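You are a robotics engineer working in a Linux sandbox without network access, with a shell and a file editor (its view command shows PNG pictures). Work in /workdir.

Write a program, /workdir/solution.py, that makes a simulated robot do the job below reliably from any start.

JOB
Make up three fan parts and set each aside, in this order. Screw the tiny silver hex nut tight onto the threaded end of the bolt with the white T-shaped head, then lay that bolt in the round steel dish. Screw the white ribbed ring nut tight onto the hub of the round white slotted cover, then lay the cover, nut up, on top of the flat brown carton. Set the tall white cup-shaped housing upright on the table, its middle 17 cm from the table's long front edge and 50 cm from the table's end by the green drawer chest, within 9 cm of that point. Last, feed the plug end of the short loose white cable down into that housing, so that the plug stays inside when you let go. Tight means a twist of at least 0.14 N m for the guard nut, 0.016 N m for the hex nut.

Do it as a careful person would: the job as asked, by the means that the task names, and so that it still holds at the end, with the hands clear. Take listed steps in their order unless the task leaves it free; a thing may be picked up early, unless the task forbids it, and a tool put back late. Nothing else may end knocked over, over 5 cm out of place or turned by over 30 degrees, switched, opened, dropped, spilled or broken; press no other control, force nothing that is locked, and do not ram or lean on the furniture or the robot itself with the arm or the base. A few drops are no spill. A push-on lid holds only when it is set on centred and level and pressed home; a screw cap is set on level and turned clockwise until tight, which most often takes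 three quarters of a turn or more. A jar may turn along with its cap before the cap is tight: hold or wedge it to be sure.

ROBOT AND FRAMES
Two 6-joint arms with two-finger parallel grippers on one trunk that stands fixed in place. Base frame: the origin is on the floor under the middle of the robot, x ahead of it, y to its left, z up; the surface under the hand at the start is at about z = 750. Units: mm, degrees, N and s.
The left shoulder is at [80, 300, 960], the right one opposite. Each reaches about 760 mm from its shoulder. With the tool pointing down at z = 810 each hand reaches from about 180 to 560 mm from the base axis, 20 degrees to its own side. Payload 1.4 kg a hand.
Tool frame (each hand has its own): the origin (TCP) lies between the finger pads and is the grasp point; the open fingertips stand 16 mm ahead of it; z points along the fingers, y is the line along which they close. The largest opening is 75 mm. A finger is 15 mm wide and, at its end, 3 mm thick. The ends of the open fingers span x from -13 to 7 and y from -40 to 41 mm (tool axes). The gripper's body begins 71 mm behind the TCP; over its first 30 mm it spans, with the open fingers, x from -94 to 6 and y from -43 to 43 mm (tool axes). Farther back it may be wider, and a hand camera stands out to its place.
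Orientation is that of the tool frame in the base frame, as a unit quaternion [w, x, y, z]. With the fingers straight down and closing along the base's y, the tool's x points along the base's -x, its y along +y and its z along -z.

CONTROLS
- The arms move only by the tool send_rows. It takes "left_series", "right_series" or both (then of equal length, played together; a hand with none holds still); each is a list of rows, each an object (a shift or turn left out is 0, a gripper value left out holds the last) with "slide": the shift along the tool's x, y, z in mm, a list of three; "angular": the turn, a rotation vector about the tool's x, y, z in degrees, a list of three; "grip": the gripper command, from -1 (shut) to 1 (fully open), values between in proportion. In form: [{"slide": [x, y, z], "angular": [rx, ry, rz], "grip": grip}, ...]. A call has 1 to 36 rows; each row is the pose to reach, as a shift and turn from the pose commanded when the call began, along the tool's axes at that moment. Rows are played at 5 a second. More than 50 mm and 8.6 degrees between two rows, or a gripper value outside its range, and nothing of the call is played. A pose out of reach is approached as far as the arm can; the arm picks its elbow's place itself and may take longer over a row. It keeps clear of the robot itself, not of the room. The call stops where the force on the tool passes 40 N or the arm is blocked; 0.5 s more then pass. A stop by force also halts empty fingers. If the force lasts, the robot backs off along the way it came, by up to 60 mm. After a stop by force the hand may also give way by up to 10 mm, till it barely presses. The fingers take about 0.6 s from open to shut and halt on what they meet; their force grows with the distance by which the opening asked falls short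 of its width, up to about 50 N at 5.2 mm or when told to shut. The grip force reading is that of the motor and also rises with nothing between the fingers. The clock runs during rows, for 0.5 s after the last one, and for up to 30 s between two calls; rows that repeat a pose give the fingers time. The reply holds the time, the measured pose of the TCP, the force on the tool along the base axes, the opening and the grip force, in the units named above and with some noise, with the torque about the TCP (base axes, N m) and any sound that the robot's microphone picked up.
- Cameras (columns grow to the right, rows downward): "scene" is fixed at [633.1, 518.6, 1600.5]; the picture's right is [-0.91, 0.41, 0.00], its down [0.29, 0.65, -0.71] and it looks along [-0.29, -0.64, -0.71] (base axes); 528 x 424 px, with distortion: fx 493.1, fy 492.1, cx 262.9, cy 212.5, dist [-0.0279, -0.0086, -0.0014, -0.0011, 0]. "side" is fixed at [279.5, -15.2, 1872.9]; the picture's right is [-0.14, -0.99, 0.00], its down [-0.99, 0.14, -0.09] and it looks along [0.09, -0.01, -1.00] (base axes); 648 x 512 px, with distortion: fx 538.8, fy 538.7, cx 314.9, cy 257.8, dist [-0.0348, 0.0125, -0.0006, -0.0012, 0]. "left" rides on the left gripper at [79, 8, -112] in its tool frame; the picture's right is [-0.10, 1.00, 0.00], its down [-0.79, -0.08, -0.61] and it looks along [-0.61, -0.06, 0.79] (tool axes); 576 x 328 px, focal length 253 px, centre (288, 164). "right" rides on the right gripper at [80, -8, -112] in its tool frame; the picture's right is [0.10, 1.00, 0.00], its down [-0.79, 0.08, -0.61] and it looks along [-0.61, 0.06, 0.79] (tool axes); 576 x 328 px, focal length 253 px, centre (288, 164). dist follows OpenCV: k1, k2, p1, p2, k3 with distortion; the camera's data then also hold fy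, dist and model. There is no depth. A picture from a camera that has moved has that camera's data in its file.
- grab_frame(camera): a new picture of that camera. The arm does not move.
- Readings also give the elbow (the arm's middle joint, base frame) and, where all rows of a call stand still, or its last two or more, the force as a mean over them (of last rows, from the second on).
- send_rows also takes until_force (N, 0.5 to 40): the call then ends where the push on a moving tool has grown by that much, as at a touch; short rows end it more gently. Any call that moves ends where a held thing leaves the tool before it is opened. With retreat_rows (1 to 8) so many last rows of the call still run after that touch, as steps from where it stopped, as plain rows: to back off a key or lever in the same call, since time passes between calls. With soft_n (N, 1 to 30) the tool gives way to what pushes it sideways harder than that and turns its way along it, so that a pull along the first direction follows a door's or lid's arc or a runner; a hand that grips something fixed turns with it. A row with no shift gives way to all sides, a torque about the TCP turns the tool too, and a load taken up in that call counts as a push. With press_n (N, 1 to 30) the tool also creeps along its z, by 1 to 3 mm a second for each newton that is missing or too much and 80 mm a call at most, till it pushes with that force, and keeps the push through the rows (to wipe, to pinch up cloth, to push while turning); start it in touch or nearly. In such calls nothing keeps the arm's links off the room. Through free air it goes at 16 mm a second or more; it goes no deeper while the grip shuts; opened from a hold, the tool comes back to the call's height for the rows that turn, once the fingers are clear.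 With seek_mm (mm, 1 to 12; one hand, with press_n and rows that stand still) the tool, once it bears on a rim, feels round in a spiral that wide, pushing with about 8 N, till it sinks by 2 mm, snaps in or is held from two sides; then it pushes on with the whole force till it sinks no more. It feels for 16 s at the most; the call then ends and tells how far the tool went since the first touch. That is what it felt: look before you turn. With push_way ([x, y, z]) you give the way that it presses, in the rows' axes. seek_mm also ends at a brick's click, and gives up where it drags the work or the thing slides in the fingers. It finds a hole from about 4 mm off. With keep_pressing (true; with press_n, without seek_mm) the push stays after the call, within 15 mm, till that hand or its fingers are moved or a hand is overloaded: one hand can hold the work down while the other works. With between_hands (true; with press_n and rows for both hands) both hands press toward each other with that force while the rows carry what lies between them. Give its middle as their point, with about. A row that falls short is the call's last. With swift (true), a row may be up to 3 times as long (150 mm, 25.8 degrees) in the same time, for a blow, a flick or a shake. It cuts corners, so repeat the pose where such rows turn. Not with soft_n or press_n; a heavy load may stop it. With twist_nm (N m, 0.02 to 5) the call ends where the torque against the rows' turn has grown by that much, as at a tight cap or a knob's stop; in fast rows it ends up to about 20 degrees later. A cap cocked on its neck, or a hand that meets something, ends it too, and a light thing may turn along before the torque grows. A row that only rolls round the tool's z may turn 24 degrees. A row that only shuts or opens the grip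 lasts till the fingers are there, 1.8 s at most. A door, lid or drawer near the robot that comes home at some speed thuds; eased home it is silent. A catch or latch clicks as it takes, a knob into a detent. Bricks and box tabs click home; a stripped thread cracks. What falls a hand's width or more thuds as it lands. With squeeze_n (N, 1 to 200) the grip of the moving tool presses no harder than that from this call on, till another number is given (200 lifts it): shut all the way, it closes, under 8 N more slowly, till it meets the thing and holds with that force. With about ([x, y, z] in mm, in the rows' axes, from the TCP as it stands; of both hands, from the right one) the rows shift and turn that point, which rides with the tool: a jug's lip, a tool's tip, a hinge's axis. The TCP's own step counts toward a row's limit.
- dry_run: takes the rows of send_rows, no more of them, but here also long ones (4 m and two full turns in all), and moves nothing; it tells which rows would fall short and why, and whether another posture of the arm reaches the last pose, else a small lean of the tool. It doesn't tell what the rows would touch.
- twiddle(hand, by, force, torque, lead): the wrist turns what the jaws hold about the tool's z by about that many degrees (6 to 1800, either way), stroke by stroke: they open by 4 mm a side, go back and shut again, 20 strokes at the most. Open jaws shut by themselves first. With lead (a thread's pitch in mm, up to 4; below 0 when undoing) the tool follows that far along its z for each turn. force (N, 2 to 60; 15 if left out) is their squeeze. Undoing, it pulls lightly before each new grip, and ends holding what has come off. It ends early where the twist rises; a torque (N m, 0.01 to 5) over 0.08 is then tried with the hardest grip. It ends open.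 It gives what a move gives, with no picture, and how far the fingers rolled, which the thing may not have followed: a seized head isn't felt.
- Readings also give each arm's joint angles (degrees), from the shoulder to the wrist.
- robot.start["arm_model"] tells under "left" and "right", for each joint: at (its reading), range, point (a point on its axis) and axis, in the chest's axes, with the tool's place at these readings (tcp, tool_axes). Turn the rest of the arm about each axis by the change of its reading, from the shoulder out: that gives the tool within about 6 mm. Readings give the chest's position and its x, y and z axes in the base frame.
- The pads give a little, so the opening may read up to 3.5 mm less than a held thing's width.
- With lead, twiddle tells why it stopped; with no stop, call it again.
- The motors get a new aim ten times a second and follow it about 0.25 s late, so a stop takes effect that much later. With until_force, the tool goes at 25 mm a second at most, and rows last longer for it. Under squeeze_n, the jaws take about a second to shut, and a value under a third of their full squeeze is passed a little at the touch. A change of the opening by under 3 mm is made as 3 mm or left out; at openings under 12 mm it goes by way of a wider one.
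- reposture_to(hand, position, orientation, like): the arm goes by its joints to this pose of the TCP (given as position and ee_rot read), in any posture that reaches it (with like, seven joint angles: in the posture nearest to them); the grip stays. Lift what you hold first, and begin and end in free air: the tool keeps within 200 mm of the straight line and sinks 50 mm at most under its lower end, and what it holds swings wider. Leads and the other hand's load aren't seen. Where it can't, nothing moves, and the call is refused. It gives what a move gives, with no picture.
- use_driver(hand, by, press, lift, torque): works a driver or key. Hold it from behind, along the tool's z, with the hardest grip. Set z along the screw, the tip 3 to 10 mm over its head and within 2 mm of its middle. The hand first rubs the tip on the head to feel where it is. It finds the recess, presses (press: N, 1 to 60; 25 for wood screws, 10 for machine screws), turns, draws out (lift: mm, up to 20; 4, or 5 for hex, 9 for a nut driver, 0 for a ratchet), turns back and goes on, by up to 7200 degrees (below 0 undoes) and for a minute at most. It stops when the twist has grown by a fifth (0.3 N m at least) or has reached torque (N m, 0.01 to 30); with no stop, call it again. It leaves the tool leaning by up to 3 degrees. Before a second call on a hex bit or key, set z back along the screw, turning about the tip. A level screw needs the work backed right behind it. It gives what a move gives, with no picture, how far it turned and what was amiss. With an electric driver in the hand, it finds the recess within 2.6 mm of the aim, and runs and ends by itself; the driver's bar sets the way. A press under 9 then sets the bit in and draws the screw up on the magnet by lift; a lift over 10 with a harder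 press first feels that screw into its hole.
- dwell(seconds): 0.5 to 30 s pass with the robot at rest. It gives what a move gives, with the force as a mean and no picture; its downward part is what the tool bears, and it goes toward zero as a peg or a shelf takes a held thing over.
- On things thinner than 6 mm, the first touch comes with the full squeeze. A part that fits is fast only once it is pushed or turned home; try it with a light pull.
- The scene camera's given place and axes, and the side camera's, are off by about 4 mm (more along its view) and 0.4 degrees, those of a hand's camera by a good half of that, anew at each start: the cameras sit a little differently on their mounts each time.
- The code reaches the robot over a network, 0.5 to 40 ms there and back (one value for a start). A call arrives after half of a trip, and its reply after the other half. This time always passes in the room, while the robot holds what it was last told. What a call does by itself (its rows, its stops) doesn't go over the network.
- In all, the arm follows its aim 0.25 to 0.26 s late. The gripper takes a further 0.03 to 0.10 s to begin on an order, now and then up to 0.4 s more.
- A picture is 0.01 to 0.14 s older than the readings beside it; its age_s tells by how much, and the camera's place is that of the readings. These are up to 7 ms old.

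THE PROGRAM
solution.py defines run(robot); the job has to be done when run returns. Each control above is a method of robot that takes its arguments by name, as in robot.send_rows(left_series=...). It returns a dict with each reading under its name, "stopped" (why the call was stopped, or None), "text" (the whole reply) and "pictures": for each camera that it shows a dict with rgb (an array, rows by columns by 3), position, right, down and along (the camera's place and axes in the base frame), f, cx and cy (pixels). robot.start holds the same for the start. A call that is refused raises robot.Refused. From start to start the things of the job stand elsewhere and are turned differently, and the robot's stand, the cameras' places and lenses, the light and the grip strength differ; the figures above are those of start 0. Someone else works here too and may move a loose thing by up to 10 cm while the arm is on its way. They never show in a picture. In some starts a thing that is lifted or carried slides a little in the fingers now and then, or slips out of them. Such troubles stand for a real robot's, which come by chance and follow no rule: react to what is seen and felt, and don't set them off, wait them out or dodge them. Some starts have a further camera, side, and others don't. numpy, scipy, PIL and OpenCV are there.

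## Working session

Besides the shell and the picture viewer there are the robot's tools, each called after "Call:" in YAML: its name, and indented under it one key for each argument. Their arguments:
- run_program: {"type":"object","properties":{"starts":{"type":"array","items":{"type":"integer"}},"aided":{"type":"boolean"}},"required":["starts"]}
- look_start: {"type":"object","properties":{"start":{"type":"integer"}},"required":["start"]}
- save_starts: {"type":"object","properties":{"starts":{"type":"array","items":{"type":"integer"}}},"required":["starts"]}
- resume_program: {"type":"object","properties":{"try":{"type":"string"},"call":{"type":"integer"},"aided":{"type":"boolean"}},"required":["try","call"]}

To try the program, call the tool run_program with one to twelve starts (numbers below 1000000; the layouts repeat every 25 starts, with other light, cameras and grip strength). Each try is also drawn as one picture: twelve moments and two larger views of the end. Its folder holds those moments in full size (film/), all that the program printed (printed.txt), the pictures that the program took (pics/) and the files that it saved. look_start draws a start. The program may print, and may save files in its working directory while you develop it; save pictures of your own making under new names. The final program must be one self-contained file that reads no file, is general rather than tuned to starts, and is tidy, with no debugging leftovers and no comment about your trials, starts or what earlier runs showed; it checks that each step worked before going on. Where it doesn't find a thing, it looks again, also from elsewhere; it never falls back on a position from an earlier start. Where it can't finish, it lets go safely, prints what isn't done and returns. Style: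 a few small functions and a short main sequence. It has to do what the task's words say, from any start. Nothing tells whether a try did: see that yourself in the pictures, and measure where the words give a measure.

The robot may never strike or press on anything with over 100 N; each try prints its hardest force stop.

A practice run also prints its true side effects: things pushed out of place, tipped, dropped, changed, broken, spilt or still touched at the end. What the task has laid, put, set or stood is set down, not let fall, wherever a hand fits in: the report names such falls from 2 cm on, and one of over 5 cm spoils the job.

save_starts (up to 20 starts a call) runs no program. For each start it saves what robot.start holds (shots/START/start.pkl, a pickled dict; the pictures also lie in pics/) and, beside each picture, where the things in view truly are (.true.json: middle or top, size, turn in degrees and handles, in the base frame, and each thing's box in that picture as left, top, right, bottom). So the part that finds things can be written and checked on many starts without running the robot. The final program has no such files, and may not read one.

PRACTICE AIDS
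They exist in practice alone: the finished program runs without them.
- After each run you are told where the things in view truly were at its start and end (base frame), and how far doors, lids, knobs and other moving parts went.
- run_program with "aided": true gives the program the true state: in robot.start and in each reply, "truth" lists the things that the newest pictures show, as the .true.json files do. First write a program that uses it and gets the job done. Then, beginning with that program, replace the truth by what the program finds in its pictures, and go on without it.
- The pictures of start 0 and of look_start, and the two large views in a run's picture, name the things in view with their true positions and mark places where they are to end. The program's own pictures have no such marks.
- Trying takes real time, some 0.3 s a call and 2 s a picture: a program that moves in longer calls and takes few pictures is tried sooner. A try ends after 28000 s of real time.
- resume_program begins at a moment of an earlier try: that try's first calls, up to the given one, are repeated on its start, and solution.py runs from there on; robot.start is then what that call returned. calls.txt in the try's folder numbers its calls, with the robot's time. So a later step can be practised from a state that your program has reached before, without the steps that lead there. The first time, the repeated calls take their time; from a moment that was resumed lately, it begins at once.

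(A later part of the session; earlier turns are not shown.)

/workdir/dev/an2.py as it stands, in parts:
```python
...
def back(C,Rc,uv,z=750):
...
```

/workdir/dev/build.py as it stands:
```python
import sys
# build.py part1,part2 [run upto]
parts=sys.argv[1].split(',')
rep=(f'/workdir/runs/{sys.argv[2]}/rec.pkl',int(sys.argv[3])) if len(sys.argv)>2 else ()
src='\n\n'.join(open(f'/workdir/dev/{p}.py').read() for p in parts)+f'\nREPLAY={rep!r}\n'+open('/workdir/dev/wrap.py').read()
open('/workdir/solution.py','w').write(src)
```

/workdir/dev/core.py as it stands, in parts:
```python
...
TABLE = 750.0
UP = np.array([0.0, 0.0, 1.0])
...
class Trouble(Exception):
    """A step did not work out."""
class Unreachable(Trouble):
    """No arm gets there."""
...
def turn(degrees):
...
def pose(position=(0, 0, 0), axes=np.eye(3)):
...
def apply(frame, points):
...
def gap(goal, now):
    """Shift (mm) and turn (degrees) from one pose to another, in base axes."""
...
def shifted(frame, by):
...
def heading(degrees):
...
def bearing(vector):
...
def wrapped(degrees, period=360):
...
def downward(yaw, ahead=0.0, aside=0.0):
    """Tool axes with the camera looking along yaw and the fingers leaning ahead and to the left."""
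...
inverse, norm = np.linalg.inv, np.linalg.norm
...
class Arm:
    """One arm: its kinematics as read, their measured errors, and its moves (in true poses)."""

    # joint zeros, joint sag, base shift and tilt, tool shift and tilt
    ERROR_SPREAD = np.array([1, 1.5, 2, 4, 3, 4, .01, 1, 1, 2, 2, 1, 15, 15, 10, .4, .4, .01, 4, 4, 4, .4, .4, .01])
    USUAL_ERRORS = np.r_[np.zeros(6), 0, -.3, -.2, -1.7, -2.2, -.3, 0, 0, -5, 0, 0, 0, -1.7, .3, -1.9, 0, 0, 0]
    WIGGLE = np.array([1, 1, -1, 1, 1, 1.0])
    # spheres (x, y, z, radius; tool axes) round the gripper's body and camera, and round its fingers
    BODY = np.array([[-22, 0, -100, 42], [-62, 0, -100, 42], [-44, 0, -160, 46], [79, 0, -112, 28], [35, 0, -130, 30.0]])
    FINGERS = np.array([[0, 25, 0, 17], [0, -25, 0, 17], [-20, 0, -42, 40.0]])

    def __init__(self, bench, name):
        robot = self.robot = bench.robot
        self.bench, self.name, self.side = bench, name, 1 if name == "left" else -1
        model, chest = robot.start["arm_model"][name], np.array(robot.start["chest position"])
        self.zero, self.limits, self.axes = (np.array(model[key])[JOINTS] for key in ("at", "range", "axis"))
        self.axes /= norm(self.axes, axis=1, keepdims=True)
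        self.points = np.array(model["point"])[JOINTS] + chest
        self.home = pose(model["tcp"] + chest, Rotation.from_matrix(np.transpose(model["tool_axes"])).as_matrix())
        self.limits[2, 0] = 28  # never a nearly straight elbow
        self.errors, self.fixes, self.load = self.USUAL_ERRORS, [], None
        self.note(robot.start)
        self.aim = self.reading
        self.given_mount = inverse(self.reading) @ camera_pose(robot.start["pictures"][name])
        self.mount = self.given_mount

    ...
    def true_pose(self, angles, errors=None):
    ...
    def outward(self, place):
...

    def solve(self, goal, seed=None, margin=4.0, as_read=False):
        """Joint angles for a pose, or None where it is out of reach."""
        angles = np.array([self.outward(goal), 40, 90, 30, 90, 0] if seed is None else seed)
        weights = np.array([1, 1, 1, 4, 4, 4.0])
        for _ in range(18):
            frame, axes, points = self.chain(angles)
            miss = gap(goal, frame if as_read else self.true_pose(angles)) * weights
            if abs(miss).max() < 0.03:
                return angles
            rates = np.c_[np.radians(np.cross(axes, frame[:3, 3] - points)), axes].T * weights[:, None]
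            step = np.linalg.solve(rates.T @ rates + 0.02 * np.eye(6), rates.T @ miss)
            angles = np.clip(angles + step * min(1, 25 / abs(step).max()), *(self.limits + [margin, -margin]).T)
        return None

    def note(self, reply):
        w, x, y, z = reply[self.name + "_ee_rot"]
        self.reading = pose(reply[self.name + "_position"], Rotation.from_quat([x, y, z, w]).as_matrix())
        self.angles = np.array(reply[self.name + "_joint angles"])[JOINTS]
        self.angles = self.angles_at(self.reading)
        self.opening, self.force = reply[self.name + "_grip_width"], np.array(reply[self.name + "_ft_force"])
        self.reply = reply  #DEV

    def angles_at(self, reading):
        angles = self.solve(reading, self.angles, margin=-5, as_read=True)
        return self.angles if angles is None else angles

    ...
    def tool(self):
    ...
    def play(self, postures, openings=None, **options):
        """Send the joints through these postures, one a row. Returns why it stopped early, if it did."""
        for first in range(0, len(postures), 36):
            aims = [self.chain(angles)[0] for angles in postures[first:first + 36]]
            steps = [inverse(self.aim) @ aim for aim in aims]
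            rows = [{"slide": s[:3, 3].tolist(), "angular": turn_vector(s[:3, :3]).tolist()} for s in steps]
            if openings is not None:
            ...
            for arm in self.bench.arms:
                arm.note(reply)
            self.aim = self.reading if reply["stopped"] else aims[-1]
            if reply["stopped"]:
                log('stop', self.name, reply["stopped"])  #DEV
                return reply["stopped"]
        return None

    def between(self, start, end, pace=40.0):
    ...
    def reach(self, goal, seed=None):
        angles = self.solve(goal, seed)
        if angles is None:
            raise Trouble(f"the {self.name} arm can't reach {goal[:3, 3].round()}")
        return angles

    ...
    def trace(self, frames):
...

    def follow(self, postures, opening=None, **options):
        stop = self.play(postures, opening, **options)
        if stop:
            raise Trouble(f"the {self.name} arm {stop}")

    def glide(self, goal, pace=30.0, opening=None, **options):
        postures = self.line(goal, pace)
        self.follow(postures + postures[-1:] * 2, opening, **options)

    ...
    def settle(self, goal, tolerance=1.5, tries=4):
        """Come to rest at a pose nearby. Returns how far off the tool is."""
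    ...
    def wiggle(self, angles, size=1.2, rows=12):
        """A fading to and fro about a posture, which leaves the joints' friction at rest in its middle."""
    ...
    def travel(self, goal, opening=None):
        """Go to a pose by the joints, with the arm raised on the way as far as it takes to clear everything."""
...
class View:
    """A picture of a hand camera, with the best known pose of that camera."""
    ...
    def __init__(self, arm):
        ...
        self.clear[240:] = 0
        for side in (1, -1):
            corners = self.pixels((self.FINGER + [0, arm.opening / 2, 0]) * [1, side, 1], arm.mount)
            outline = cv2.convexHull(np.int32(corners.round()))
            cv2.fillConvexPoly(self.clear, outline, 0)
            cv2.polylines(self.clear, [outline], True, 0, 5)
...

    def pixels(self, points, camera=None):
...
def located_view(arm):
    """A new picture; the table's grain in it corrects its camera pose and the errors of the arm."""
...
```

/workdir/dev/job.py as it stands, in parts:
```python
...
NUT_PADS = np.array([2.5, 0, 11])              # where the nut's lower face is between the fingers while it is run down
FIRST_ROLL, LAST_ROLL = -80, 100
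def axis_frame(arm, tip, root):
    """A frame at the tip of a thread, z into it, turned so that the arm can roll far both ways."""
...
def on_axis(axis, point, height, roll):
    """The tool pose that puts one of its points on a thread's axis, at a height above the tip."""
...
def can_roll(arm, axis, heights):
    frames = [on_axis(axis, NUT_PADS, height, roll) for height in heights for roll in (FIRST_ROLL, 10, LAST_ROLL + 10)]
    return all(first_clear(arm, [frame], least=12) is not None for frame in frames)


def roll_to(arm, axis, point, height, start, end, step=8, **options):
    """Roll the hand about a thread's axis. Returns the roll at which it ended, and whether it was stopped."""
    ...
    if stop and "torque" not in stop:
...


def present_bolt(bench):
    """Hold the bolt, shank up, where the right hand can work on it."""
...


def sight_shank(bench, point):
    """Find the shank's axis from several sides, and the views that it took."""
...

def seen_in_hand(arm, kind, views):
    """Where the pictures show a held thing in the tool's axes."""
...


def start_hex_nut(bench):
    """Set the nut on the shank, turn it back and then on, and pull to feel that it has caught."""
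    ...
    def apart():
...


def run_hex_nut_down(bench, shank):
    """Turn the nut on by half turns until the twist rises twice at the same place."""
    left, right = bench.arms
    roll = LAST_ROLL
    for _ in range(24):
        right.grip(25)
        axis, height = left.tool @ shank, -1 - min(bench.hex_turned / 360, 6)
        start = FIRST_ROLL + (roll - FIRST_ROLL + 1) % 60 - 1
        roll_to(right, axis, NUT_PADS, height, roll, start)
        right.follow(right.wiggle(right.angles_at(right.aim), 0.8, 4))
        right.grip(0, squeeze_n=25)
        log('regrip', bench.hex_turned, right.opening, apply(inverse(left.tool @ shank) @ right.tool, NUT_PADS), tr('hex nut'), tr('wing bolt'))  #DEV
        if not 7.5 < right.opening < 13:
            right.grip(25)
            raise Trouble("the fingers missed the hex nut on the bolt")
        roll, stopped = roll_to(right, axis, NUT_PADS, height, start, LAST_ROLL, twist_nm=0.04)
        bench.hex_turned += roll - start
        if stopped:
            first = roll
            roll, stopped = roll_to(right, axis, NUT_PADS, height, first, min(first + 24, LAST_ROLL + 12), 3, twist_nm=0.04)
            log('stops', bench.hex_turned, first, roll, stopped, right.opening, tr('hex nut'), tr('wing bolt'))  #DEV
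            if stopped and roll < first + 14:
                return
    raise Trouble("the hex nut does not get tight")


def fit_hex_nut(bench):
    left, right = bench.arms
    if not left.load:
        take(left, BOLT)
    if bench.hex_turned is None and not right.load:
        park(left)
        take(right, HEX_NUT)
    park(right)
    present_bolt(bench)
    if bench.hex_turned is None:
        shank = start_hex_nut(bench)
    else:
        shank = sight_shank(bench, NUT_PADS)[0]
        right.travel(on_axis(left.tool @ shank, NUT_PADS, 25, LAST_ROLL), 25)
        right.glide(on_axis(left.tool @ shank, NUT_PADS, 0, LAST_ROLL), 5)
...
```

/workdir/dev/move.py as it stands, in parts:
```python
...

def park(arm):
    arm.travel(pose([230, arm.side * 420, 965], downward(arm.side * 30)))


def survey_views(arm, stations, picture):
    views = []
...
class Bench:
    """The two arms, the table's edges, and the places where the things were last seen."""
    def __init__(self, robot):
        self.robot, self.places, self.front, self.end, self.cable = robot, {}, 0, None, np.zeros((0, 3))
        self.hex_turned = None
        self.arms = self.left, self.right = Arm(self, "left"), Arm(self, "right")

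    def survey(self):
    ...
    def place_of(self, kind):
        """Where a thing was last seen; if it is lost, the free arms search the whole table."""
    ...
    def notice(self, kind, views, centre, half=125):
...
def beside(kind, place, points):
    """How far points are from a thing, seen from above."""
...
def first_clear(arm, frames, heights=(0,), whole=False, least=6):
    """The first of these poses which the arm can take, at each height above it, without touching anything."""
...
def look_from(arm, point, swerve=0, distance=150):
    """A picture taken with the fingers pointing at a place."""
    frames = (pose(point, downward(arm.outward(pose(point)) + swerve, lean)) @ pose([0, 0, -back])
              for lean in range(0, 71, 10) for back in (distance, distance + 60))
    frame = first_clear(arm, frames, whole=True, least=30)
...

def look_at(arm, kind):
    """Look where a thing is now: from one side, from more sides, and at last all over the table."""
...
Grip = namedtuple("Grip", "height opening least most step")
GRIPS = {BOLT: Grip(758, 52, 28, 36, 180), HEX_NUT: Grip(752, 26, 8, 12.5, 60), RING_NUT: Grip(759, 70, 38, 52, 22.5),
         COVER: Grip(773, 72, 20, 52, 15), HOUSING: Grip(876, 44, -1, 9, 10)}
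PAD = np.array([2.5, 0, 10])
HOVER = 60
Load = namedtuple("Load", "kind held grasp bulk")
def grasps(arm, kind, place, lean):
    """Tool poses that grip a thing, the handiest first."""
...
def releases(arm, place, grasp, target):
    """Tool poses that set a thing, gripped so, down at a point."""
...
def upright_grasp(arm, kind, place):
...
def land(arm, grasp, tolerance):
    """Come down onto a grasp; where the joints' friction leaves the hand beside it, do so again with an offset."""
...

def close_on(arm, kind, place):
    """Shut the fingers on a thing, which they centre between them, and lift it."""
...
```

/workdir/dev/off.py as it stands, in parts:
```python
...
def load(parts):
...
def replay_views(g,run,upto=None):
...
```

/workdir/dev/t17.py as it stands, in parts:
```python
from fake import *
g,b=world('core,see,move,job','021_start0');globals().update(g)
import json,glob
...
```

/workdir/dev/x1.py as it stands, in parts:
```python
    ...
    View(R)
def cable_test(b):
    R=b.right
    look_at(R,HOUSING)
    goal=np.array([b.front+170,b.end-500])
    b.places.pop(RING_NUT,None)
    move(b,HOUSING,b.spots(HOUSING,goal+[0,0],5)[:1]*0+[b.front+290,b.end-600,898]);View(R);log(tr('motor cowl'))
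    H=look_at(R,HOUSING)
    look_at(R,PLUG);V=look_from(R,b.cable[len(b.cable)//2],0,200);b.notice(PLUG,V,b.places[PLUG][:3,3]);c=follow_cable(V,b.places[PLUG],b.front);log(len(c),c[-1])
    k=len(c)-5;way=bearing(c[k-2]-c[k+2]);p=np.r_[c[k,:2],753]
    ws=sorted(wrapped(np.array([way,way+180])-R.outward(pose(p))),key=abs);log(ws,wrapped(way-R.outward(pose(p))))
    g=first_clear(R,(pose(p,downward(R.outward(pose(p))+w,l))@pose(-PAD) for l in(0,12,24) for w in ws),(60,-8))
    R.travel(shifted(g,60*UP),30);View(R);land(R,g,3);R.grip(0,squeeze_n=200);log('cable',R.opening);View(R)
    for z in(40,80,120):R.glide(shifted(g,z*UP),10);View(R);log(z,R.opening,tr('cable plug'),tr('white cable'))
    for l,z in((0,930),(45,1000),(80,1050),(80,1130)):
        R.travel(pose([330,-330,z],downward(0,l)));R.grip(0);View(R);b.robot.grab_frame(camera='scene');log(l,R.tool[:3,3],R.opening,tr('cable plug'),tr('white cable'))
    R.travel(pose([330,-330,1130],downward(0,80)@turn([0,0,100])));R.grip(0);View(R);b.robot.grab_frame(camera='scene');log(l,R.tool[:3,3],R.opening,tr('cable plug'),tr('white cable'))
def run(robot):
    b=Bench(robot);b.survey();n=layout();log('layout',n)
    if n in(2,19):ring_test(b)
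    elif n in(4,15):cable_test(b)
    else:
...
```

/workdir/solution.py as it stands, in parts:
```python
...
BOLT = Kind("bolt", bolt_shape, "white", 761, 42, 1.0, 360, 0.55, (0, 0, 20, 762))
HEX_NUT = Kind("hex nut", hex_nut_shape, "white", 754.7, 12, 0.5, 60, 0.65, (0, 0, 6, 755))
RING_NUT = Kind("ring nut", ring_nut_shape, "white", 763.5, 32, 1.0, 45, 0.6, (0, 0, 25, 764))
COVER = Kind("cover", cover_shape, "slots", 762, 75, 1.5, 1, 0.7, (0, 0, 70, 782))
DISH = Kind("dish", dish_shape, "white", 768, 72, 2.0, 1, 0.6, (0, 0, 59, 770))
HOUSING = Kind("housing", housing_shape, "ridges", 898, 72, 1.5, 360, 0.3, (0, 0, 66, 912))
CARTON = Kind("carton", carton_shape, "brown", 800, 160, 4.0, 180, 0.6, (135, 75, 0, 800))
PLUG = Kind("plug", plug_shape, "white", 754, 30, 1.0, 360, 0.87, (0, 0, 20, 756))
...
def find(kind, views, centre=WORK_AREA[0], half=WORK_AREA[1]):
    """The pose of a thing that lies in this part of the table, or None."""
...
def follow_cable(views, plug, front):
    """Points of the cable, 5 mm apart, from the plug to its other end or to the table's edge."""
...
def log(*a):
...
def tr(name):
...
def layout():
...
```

View /workdir/v/a.png

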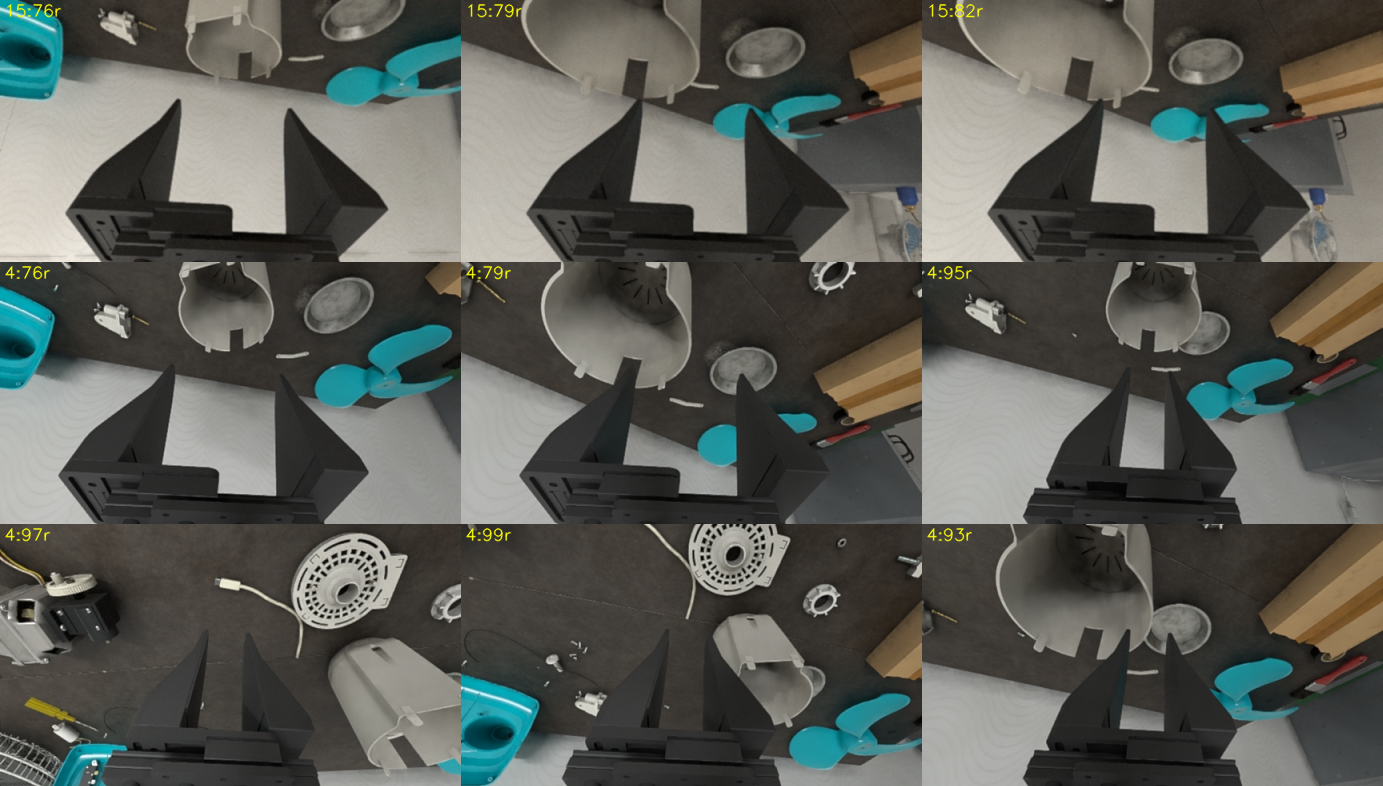

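```bash
cd /workdir/dev; python3 - <<'E'
s=open('core.py').read()
def rep(a,b):
    global s
    assert a in s,a
    s=s.replace(a,b)
rep("        self.limits[2, 0] = 28  # never a nearly straight elbow\n","")
rep("self.errors, self.fixes, self.load = self.USUAL_ERRORS, [], None","self.errors, self.fixes, self.load, self.adrift = self.USUAL_ERRORS, [], None, False")
rep("    WIGGLE =","    MARGIN = np.array([[6, -6], [6, -6], [34, -6], [6, -6], [6, -6], [4, -4]])  # to the joints' limits and a straight elbow\n    WIGGLE =")
rep("margin=4.0, as_read=False","margin=1.0, as_read=False")
rep("*(self.limits + [margin, -margin]).T)","*(self.limits + margin * self.MARGIN).T)")
rep("margin=-5, as_read=True","margin=-0.5, as_read=True")
rep("        angles = self.solve(goal, seed)\n","        angles = self.solve(goal, seed, margin=0.35)\n")
rep('''        self.opening, self.force = reply[self.name + "_grip_width"], np.array(reply[self.name + "_ft_force"])
''','''        self.opening, self.force, self.moment = (np.array(reply[self.name + key]) for key in ("_grip_width", "_ft_force", "_moment"))
''')
rep('''                arm.note(reply)
            self.aim = self.reading if reply["stopped"] else aims[-1]
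            if reply["stopped"]:
                log('stop', self.name, reply["stopped"])  #DEV
                return reply["stopped"]
        return None
''','''                arm.note(reply)
                if reply["stopped"]:
                    arm.aim, arm.adrift = arm.reading, True
            if reply["stopped"]:
                raise Trouble(reply["stopped"])
            self.aim = aims[-1]
''')
rep("one a row. Returns why it stopped early, if it did.","one a row.")
rep('''    def follow(self, postures, opening=None, **options):
        stop = self.play(postures, opening, **options)
        if stop:
            raise Trouble(f"the {self.name} arm {stop}")

''','')
s=s.replace("self.follow(","self.play(")
rep('''        self.play(route + [end] * 2, opening)
''','''        self.play(route + [end] * 2, opening)
        if self.adrift:
            self.anchor()

    def anchor(self):
        """After a stop the robot's commanded pose is not known; set it anew."""
        x, y, z, w = Rotation.from_matrix(self.aim[:3, :3]).as_quat()
        self.note(self.robot.reposture_to(hand=self.name, position=self.aim[:3, 3].tolist(), orientation=[w, x, y, z],
                                          like=np.insert(self.angles, 2, 0).tolist()))
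        self.adrift = False
''')
rep('''        for side in (1, -1):
            corners = self.pixels((self.FINGER + [0, arm.opening / 2, 0]) * [1, side, 1], arm.mount)
            outline = cv2.convexHull(np.int32(corners.round()))
''','''        fingers = [(self.FINGER + [0, arm.opening / 2, 0]) * [1, side, 1] for side in (1, -1)]
        for corners in fingers + ([arm.load.bulk[:, :3]] if arm.load and arm.load.kind is not HOUSING else []):
            outline = cv2.convexHull(np.int32(np.clip(self.pixels(corners, arm.mount), -999, 999).round()))
''')
open('core.py','w').write(s)

s=open('move.py').read()
rep("        self.hex_turned = None\n","        self.hex_turned = self.ring_turned = None  # degrees since the thread caught\n")
rep("@ pose([0, 0, -back])","@ pose([0.27 * back, 0, -back])")
rep("for lean in range(0, 71, 10) for back","for lean in range(-10, 71, 10) for back")
rep("COVER: Grip(773, 72, 20, 52, 15), HOUSING: Grip(876, 44, -1, 9, 10)}","COVER: Grip(779, 72, 20, 52, 15), HOUSING: Grip(878, 44, 1.2, 12, 10)}")
s=s[:s.index("def close_on(")]+'''def approach(bench, kind, plan):
    """Hover over the pose that the plan gives for a thing's place, till a close look confirms that place.

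    The plan returns an arm, a pose and whatever else; so does this, with the pose corrected."""
    for _ in range(6):
        before = bench.place_of(kind)
        arm, frame, *rest = plan(before)
        park(arm.other)
        arm.travel(shifted(frame, HOVER * UP), None if arm.load else 75)
        if not bench.notice(kind, [located_view(arm)], before[:3, 3]):
            look_at(arm, kind)
            continue
        place = bench.places[kind]
        spin = wrapped(bearing(place[:3, 0]) - bearing(before[:3, 0])) if kind in (BOLT, PLUG) else 0
        if norm(place[:3, 3] - before[:3, 3]) < 10 and abs(spin) < 12:
            return arm, pose(place[:3, 3], turn([0, 0, spin])) @ pose(-before[:3, 3]) @ frame, *rest
        if kind is HOUSING:
            look_at(arm, kind)
    raise Trouble(f"the {kind.name} does not keep its place")


def pick_up(arm, kind, grasp):
    """Grip a thing, which the fingers centre between them, and lift it."""
    grip, place = GRIPS[kind], arm.bench.places[kind]
    arm.grip(grip.opening)
    land(arm, grasp, 2.5 if kind is HEX_NUT else 4)
    arm.grip(0, squeeze_n=200)
    log('holding', kind.name, arm.opening)  #DEV
    if not grip.least < arm.opening < grip.most:
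        raise Trouble(f"the fingers missed the {kind.name}")
    held = inverse(arm.tool) @ place
    held[1, 3] *= kind is HOUSING
    outline = [np.r_[(place[:3, 3] + kind.bulk[2] * heading(way))[:2], z] for way in range(0, 360, 30) for z in (TABLE, kind.bulk[3])]
    arm.load = Load(kind, held, arm.tool, np.c_[apply(inverse(arm.tool), outline), np.zeros(len(outline))])
    del arm.bench.places[kind]
    if kind is RING_NUT:
        held[0, 3] = seen_in_hand(arm, kind, [View(arm)])[0]
    arm.glide(shifted(grasp, HOVER * UP), 12)


def seen_in_hand(arm, kind, views):
    """Where pictures show the middle of a held thing, in the tool's axes."""
    for view in views:
        view.camera, view.clear = arm.load.grasp @ arm.mount, np.ones_like(view.clear)
    place = find(kind._replace(least=kind.least / 2), views, (arm.load.grasp @ arm.load.held)[:3, 3], 6 * kind.step + 2)
    if place is None:
        raise Trouble(f"the {kind.name} is not to be seen between the fingers")
    return apply(inverse(arm.load.grasp), place[:3, 3])


def lay_down(arm, release):
    """From above, lower what the hand holds until it rests, let go and lift the hand clear."""
    kind, rest = arm.load.kind, release @ arm.load.held
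    arm.glide(shifted(release, 14 * UP), 12)
    arm.glide(shifted(release, -8 * UP), 3)
    log('set down', kind.name, gap(release, arm.tool), arm.force)  #DEV
    arm.glide(shifted(release, -2 * UP))
    arm.bench.places[kind], arm.load = pose(rest[:3, 3], turn([0, 0, bearing(rest[:3, 0])])), None
    arm.grip(min(arm.opening + 20, 75))
    arm.glide(shifted(release, HOVER * UP), 12)


def set_down(arm, release):
    arm.travel(shifted(release, HOVER * UP))
    lay_down(arm, release)


def find_release(arm, place, grasp, targets, suits):
    frames = (frame for target in targets for frame in releases(arm, place, grasp, target))
    return first_clear(arm, (frame for frame in frames if suits(frame @ inverse(grasp) @ place)), (HOVER, -8))


def put_aside(arm, wish=None):
    """Set what the hand holds down on a free spot, by default near where it came from."""
    if arm.load:
        kind, held, grasp, _ = arm.load
        spots = arm.bench.spots(kind, grasp[:3, 3] if wish is None else wish)[:60:4]
        release = find_release(arm, grasp @ held, grasp, spots, lambda place: True)
        set_down(arm, grasp if release is None else release)


def move(bench, kind, targets, suits=lambda place: True):
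    """Take a thing to one of the targets, with either hand, as upright as the reach allows."""
    def plan(place):
        arms = sorted((arm for arm in bench.arms if not arm.load), key=lambda arm: norm(place[:3, 3] - arm.points[0]))
        for lean, arm in product(range(0, 56 if kind is HOUSING else 36, 11), arms):
            grasp = first_clear(arm, grasps(arm, kind, place, lean), (HOVER, -8))
            release = None if grasp is None else find_release(arm, place, grasp, targets, suits)
            if release is not None:
                return arm, grasp, release
        raise Unreachable(f"no arm can move the {kind.name} there")
    arm, grasp, release = approach(bench, kind, plan)
    pick_up(arm, kind, grasp)
    set_down(arm, shifted(release, (arm.load.grasp - grasp)[2, 3] * UP))
    return arm


def bring_near(arm, kind, suits):
    """Move a thing to the nearest free spot at which it suits this arm."""
    bench, place = arm.bench, arm.bench.place_of(kind)
    wish = arm.points[0] + min(norm(place[:2, 3] - arm.points[0, :2]), 400) * heading(arm.outward(place))
    handy = pose(axes=turn([0, 0, arm.outward(place)]))
    spots = (spot for spot in bench.spots(kind, wish) if suits(shifted(handy, spot)))
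    move(bench, kind, list(islice(spots, 0, 12, 4)), suits)


def take(arm, kind):
    """Pick a thing up with the fingers straight down; bring it within reach first if need be."""
    def plan(place):
        grasp = upright_grasp(arm, kind, place)
        if grasp is None:
            raise Unreachable(f"the {kind.name} is out of the {arm.name} arm's reach")
        return arm, grasp
    try:
        _, grasp = approach(arm.bench, kind, plan)
    except Unreachable:
        bring_near(arm, kind, lambda place: upright_grasp(arm, kind, place) is not None)
        _, grasp = approach(arm.bench, kind, plan)
    pick_up(arm, kind, grasp)
'''
rep('''def park(arm):
    arm.travel(pose([230, arm.side * 420, 965], downward(arm.side * 30)))
''','''def park(arm):
    rest = pose([230, arm.side * 420, 965], downward(arm.side * 30))
    if norm(gap(rest, arm.tool)) > 25:
        arm.travel(rest)
''')
open('move.py','w').write(s)

s=open('job.py').read()
old=s[s.index("def roll_to("):s.index("def present_bolt")]
rep(old,'''def roll_to(arm, axis, point, height, start, end):
    rolls = np.linspace(start, end, int(abs(end - start) / 8) + 2)[1:]
    arm.play(arm.trace([on_axis(axis, point, height, roll) for roll in rolls]))


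def regrip(arm, axis, point, height, opening, squeeze):
    """Open, turn back by half a turn and shut again."""
    arm.grip(opening)
    roll_to(arm, axis(), point, height, LAST_ROLL, FIRST_ROLL)
    arm.play(arm.wiggle(arm.angles_at(arm.aim), 0.8, 4))
    arm.grip(0, squeeze_n=squeeze)


''') if False else rep(old,'''def roll_to(arm, axis, point, height, start, end):
    rolls = np.linspace(start, end, int(abs(end - start) / 8) + 2)[1:]
    arm.play(arm.trace([on_axis(axis, point, height, roll) for roll in rolls]))


''')
rep("for roll in (FIRST_ROLL, 10, LAST_ROLL + 10)]","for roll in range(FIRST_ROLL, LAST_ROLL + 1, 45)]")
old=s[s.index("def seen_in_hand("):s.index("def start_hex_nut")]
rep(old,"")
s=s[:s.index("def run_hex_nut_down")]+'''def run_hex_nut_down(bench, shank):
    """Turn the nut on by half turns. Once it is tight it stays behind, and its corners prise the fingers apart."""
    left, right = bench.arms
    for _ in range(20):
        right.grip(25)
        axis, height = left.tool @ shank, -1 - min(bench.hex_turned / 360, 6)
        roll_to(right, axis, NUT_PADS, height, LAST_ROLL, FIRST_ROLL)
        right.play(right.wiggle(right.angles_at(right.aim), 0.8, 4))
        right.grip(0, squeeze_n=25)
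        log('regrip', bench.hex_turned, right.opening, apply(inverse(left.tool @ shank) @ right.tool, NUT_PADS), tr('hex nut'), tr('wing bolt'))  #DEV
        if not 7.5 < right.opening < 13:
            raise Trouble("the fingers missed the hex nut on the bolt")
        step, narrowest = 180 if bench.hex_turned < 1400 else 20, right.opening
        for roll in range(FIRST_ROLL, LAST_ROLL, step):
            roll_to(right, axis, NUT_PADS, height, roll, roll + step)
            bench.hex_turned, narrowest = bench.hex_turned + step, min(narrowest, right.opening)
            if step < 180: log('  ', bench.hex_turned, right.opening, round(right.moment @ axis[:3, 2], 2), tr('hex nut'))  #DEV
            if step < 180 and right.opening > narrowest + 0.45:
                return
    raise Trouble("the hex nut does not get tight")


def fit_hex_nut(bench):
    left, right = bench.arms
    take(left, BOLT)
    if bench.hex_turned is None:
        take(right, HEX_NUT)
    park(right)
    present_bolt(bench)
    if bench.hex_turned is None:
        shank = start_hex_nut(bench)
    else:
        shank = sight_shank(bench, NUT_PADS)[0]
        right.travel(on_axis(left.tool @ shank, NUT_PADS, 25, LAST_ROLL), 25)
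        right.glide(on_axis(left.tool @ shank, NUT_PADS, 0, LAST_ROLL), 5)
    run_hex_nut_down(bench, shank)
    back_off(right)
    View(left)  #DEV
    log('done', tr('hex nut'), tr('wing bolt'))  #DEV


def back_off(arm):
    """Open the fingers and draw the hand back."""
    arm.grip(min(arm.opening + 22, 75))
    here = arm.true_pose(arm.angles_at(arm.aim))
    ways = [here @ pose([0, 0, -50]), shifted(here, 50 * UP), here @ pose([0, 0, -25]), here]
    arm.glide(next((frame for frame in ways if arm.solve(frame, arm.angles, 0.4) is not None), here), 12)


def lay_bolt_in_dish(bench):
    left, right = bench.arms
    far = [norm(bench.place_of(DISH)[:2, 3] - arm.points[0, :2]) for arm in bench.arms]
    arm = left if far[0] < max(670, far[1]) else right
    if not arm.load:
        park(arm)
        put_aside(arm.other, np.array([bench.front + 60, -60]))
        take(arm, BOLT)
    lowest = np.vstack([apply(arm.load.held, list(product((-5, 7, 36), (0,), (-11, 1)))), [[7, 0, 16], [-2, 0, 16]]])
    def release(dish, lean, swerve):
        yaw = arm.outward(dish) + swerve
        axes = downward(yaw, lean)
        middle = axes @ apply(arm.load.held, [14, 0, -6]) + (6 + lean / 5) * heading(yaw)
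        return pose(np.r_[(dish[:3, 3] - middle)[:2], TABLE + 9 - (lowest @ axes[2]).min()], axes)
    def plan(dish):
        frames = (release(dish, lean, swerve) for lean in range(0, 56, 5) for swerve in (0, 20, -20))
        frame = first_clear(arm, frames, (HOVER, -8), least=3)
        if frame is None:
            raise Unreachable("the dish is out of reach")
        return arm, frame
    lay_down(*approach(bench, DISH, plan))
    del bench.places[BOLT]
    look_at(arm, DISH)


# ---------------------------------------------------------------- the ring nut and the cover

def hub_axis(arm, cover):
    tip = np.r_[cover[:2, 3], 780]
    return axis_frame(arm, tip, tip - UP)


def workable(arm, cover):
    return can_roll(arm, hub_axis(arm, cover), (50, -35))


def over_hub(arm, point, roll):
    """Hover over the cover with a point of the tool on the hub's axis. Returns that axis."""
    def plan(cover):
        if not workable(arm, cover):
            raise Unreachable("there is no room to turn the ring nut")
        return arm, on_axis(hub_axis(arm, cover), point, -12, roll)
    approach(arm.bench, COVER, plan)
    return hub_axis(arm, arm.bench.places[COVER])


def start_ring_nut(bench):
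    """Set the nut on the hub, give it half a turn, and lift it to see that the cover comes along."""
    arm = bench.right
    nut = apply(arm.load.held, [0, 0, TABLE - RING_NUT.height])
    axis = over_hub(arm, nut, FIRST_ROLL)
    def st(t): log(t, apply(inverse(axis) @ arm.tool, nut), arm.force, round(arm.moment[2], 2), tr('guard nut'), tr('front cover'))  #DEV
    arm.settle(on_axis(axis, nut, 8, FIRST_ROLL), 1.2)
    st('above')  #DEV
    arm.settle(on_axis(axis, nut, -7, FIRST_ROLL), tries=1)
    st('on')  #DEV
    arm.glide(on_axis(axis, nut, -16, FIRST_ROLL), 4)
    roll_to(arm, axis, nut, -16, FIRST_ROLL, LAST_ROLL)
    st('turned')  #DEV
    arm.glide(on_axis(axis, nut, -5, LAST_ROLL), 6)
    resting = View(arm)
    arm.glide(on_axis(axis, nut, 22, LAST_ROLL), 6)
    lifted = View(arm)
    st('lifted')  #DEV
    lifted.camera = resting.camera
    covers = [find(COVER._replace(least=0.4), [view], axis[:3, 3], 30) for view in (resting, lifted)]
    if covers[0] is None or covers[1] is None or norm(gap(*covers)) > 4:
        arm.glide(on_axis(axis, nut, 45, LAST_ROLL), 10)
        raise Trouble("the ring nut did not catch")
    arm.glide(on_axis(axis, nut, -10, LAST_ROLL), 4)
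    arm.load, bench.ring_turned = None, 0


def press_down(arm, axis, height, force):
    """Push on the gripped nut with about this force. Returns the height that it took to aim at."""
    idle = arm.force[2]
    for depth in range(14, 40, 5):
        arm.glide(on_axis(axis, PAD, height - depth, FIRST_ROLL), 5)
        if arm.force[2] - idle > force:
            break
    return height - depth


def run_ring_nut_down(bench):
    """Turn the nut on by half turns, pressing so that the table holds the cover, until the twist is well over tight."""
    arm = bench.right
    for _ in range(10):
        arm.grip(72)
        axis, height = hub_axis(arm, bench.places[COVER]), 4 - min(bench.ring_turned / 120, 5)
        roll_to(arm, axis, PAD, height + 4, LAST_ROLL, FIRST_ROLL - 8)
        roll_to(arm, axis, PAD, height + 4, FIRST_ROLL - 8, FIRST_ROLL)
        idle = arm.moment[2]
        if not bench.notice(COVER, [View(arm)], axis[:3, 3], 30):
            raise Trouble("the cover is not under the hand")
        axis = hub_axis(arm, bench.places[COVER])
        arm.settle(on_axis(axis, PAD, height, FIRST_ROLL), tries=1)
        arm.grip(0, squeeze_n=200)
        log('regrip', bench.ring_turned, arm.opening, idle, apply(inverse(axis) @ arm.tool, PAD), tr('guard nut'), tr('front cover'))  #DEV
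        if not 38 < arm.opening < 52:
            raise Trouble("the fingers missed the ring nut on the hub")
        pressed, twists = press_down(arm, axis, height, 11 if bench.ring_turned < 500 else 18), [0]
        for roll in range(FIRST_ROLL, LAST_ROLL, 30):
            roll_to(arm, axis, PAD, pressed, roll, roll + 30)
            bench.ring_turned += 30
            twists.append(arm.moment[2] - idle)
            log('   ', bench.ring_turned, round(twists[-1], 2), pressed, arm.force, tr('guard nut'), tr('front cover'))  #DEV
            if min(twists[-2:]) > 0.21:
                return arm.glide(on_axis(axis, PAD, height, roll + 30), 8)
        arm.glide(on_axis(axis, PAD, height, LAST_ROLL), 8)
    raise Trouble("the ring nut does not get tight")


def fit_ring_nut(bench):
    arm = bench.right
    park(bench.left)
    look_at(arm, HOUSING)
    if not workable(arm, look_at(arm, COVER)):
        bring_near(arm, COVER, lambda cover: workable(arm, cover))
    if bench.ring_turned is None:
        take(arm, RING_NUT)
        start_ring_nut(bench)
    else:
        arm.glide(on_axis(over_hub(arm, PAD, LAST_ROLL), PAD, 8, LAST_ROLL), 10)
    run_ring_nut_down(bench)
    back_off(arm)


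def lay_cover_on_carton(bench):
    park(bench.right)
    carton = look_at(bench.left, CARTON)
    targets = [apply(carton, [x, 0, COVER.height - TABLE]) for x in (0, -30, 30, -55, 55)]
    try:
        arm = move(bench, COVER, targets)
    except Unreachable:
        move(bench, COVER, bench.spots(COVER, np.array([bench.front + 90, 0]))[:12:4])
        arm = move(bench, COVER, targets)
    views = look_from(arm, bench.places[COVER][:3, 3])
    cover = find(COVER._replace(height=targets[0][2]), views, targets[0], 120)
    if cover is None or beside(CARTON, carton, cover[None, :3, 3] + [[0, 30, 0], [0, -30, 0]]).max() > 0:
        bench.places[COVER][2, 3] = COVER.height
        raise Trouble("the cover is not on the carton")


# ---------------------------------------------------------------- the housing and the cable

def stand_housing(bench):
    goal = np.array([bench.front + 170, bench.end - 500])
    park(bench.left)
    look_at(bench.right, HOUSING)
    spots = [spot for spot in bench.spots(HOUSING, goal, 8) if norm(spot[:2] - goal) < 62]
    arm = move(bench, HOUSING, spots[::3] or [np.r_[goal, HOUSING.height]])
    if norm(look_at(arm, HOUSING)[:2, 3] - goal) > 75:
        raise Trouble("the housing does not stand at its place")
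'''
open('job.py','w').write(s)
s=open('x1.py').read()
s='''def cable_test(b):
    R=b.right
    look_at(R,PLUG);V=look_from(R,b.cable[len(b.cable)//2],0,200)+look_from(R,b.cable[len(b.cable)//2],-50,200);b.notice(PLUG,V,b.places[PLUG][:3,3]);c=follow_cable(V,b.places[PLUG],b.front);log(len(c),c[-1])
    k=len(c)-4;way=bearing(c[k-2]-c[k+2]);p=np.r_[c[k,:2],753]
    ws=sorted(wrapped(np.array([way,way+180])-R.outward(pose(p))),key=abs);log(ws,wrapped(way-R.outward(pose(p))))
    g=first_clear(R,(pose(p,downward(R.outward(pose(p))+w,l))@pose(-PAD) for l in(0,12,24) for w in ws),(60,-8))
    R.travel(shifted(g,60*UP),30);View(R);land(R,g,3);R.grip(0,squeeze_n=200);log('cable',R.opening);View(R)
    def st(t):View(R);b.robot.grab_frame(camera='scene');log(t,R.tool[:3,3],R.opening,tr('cable plug'),tr('white cable'))
    R.glide(shifted(g,60*UP),10);st(60)
    for l,z in((0,930),(45,1030),(80,1100)):
        R.travel(pose([330,-330,z],downward(0,l)));R.grip(0);st(l)
    R.travel(pose([330,-330,1100],downward(0,80)@turn([0,0,100])));R.grip(0);st('roll')
def run(robot):
    b=Bench(robot);b.survey();n=layout();log('layout',n)
    if n in(2,12,3):
        fit_ring_nut(b);lay_cover_on_carton(b);log(tr('front cover'),tr('guard nut'));stand_housing(b);log(tr('motor cowl'));cable_test(b)
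    elif n in(10,5):cable_test(b)
    else:
        fit_hex_nut(b);lay_bolt_in_dish(b);log(tr('hex nut'),tr('wing bolt'),tr('steel screw dish'))
'''
open('x1.py','w').write(s)
E
python3 build.py core,see,move,job,x1; python3 -m pyflakes ../solution.py 2>&1 | head
cat > t18.py <<'E'
from off import *
g=load('core,see,move,job');globals().update(g)
A,V=replay_views(g,'022_start2');
for v in V:
    if v.call+1 in(78,80,92,94,96,100,107,115,123,131):
        T=v.camera@inverse(v.arm.mount)
        if v.call+1 in(92,94,96,100):
            pts=[np.r_[24*heading(a)[:2],z] for a in range(0,360,30) for z in(5,19)];cv2.fillConvexPoly(v.clear,cv2.convexHull(np.int32(v.pixels(pts,v.arm.mount))),0)
        print(v.call+1,end=' ');find(COVER,[v],[346,-170],40)
E
python3 t18.py
```

```text
python3.13: No module named pyflakes
78 cover [ 362.67 -161.3   762.  ] 0 0.86
80 cover [ 357.88 -162.06  762.  ] 0 0.85
92 cover [ 352.67 -164.1   762.  ] 0 0.71
94 cover [ 356.79 -162.2   762.  ] 0 0.75
96 cover [ 349.83 -165.79  762.  ] 0 0.73
100 cover [ 349.34 -165.19  762.  ] 0 0.73
107 cover [ 351.71 -166.54  762.  ] 0 0.62
115 cover [ 350.18 -164.51  762.  ] 0 0.63
123 cover [ 350.26 -163.88  762.  ] 0 0.64
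131 cover [ 352.53 -162.68  762.  ] 0 0.64
```

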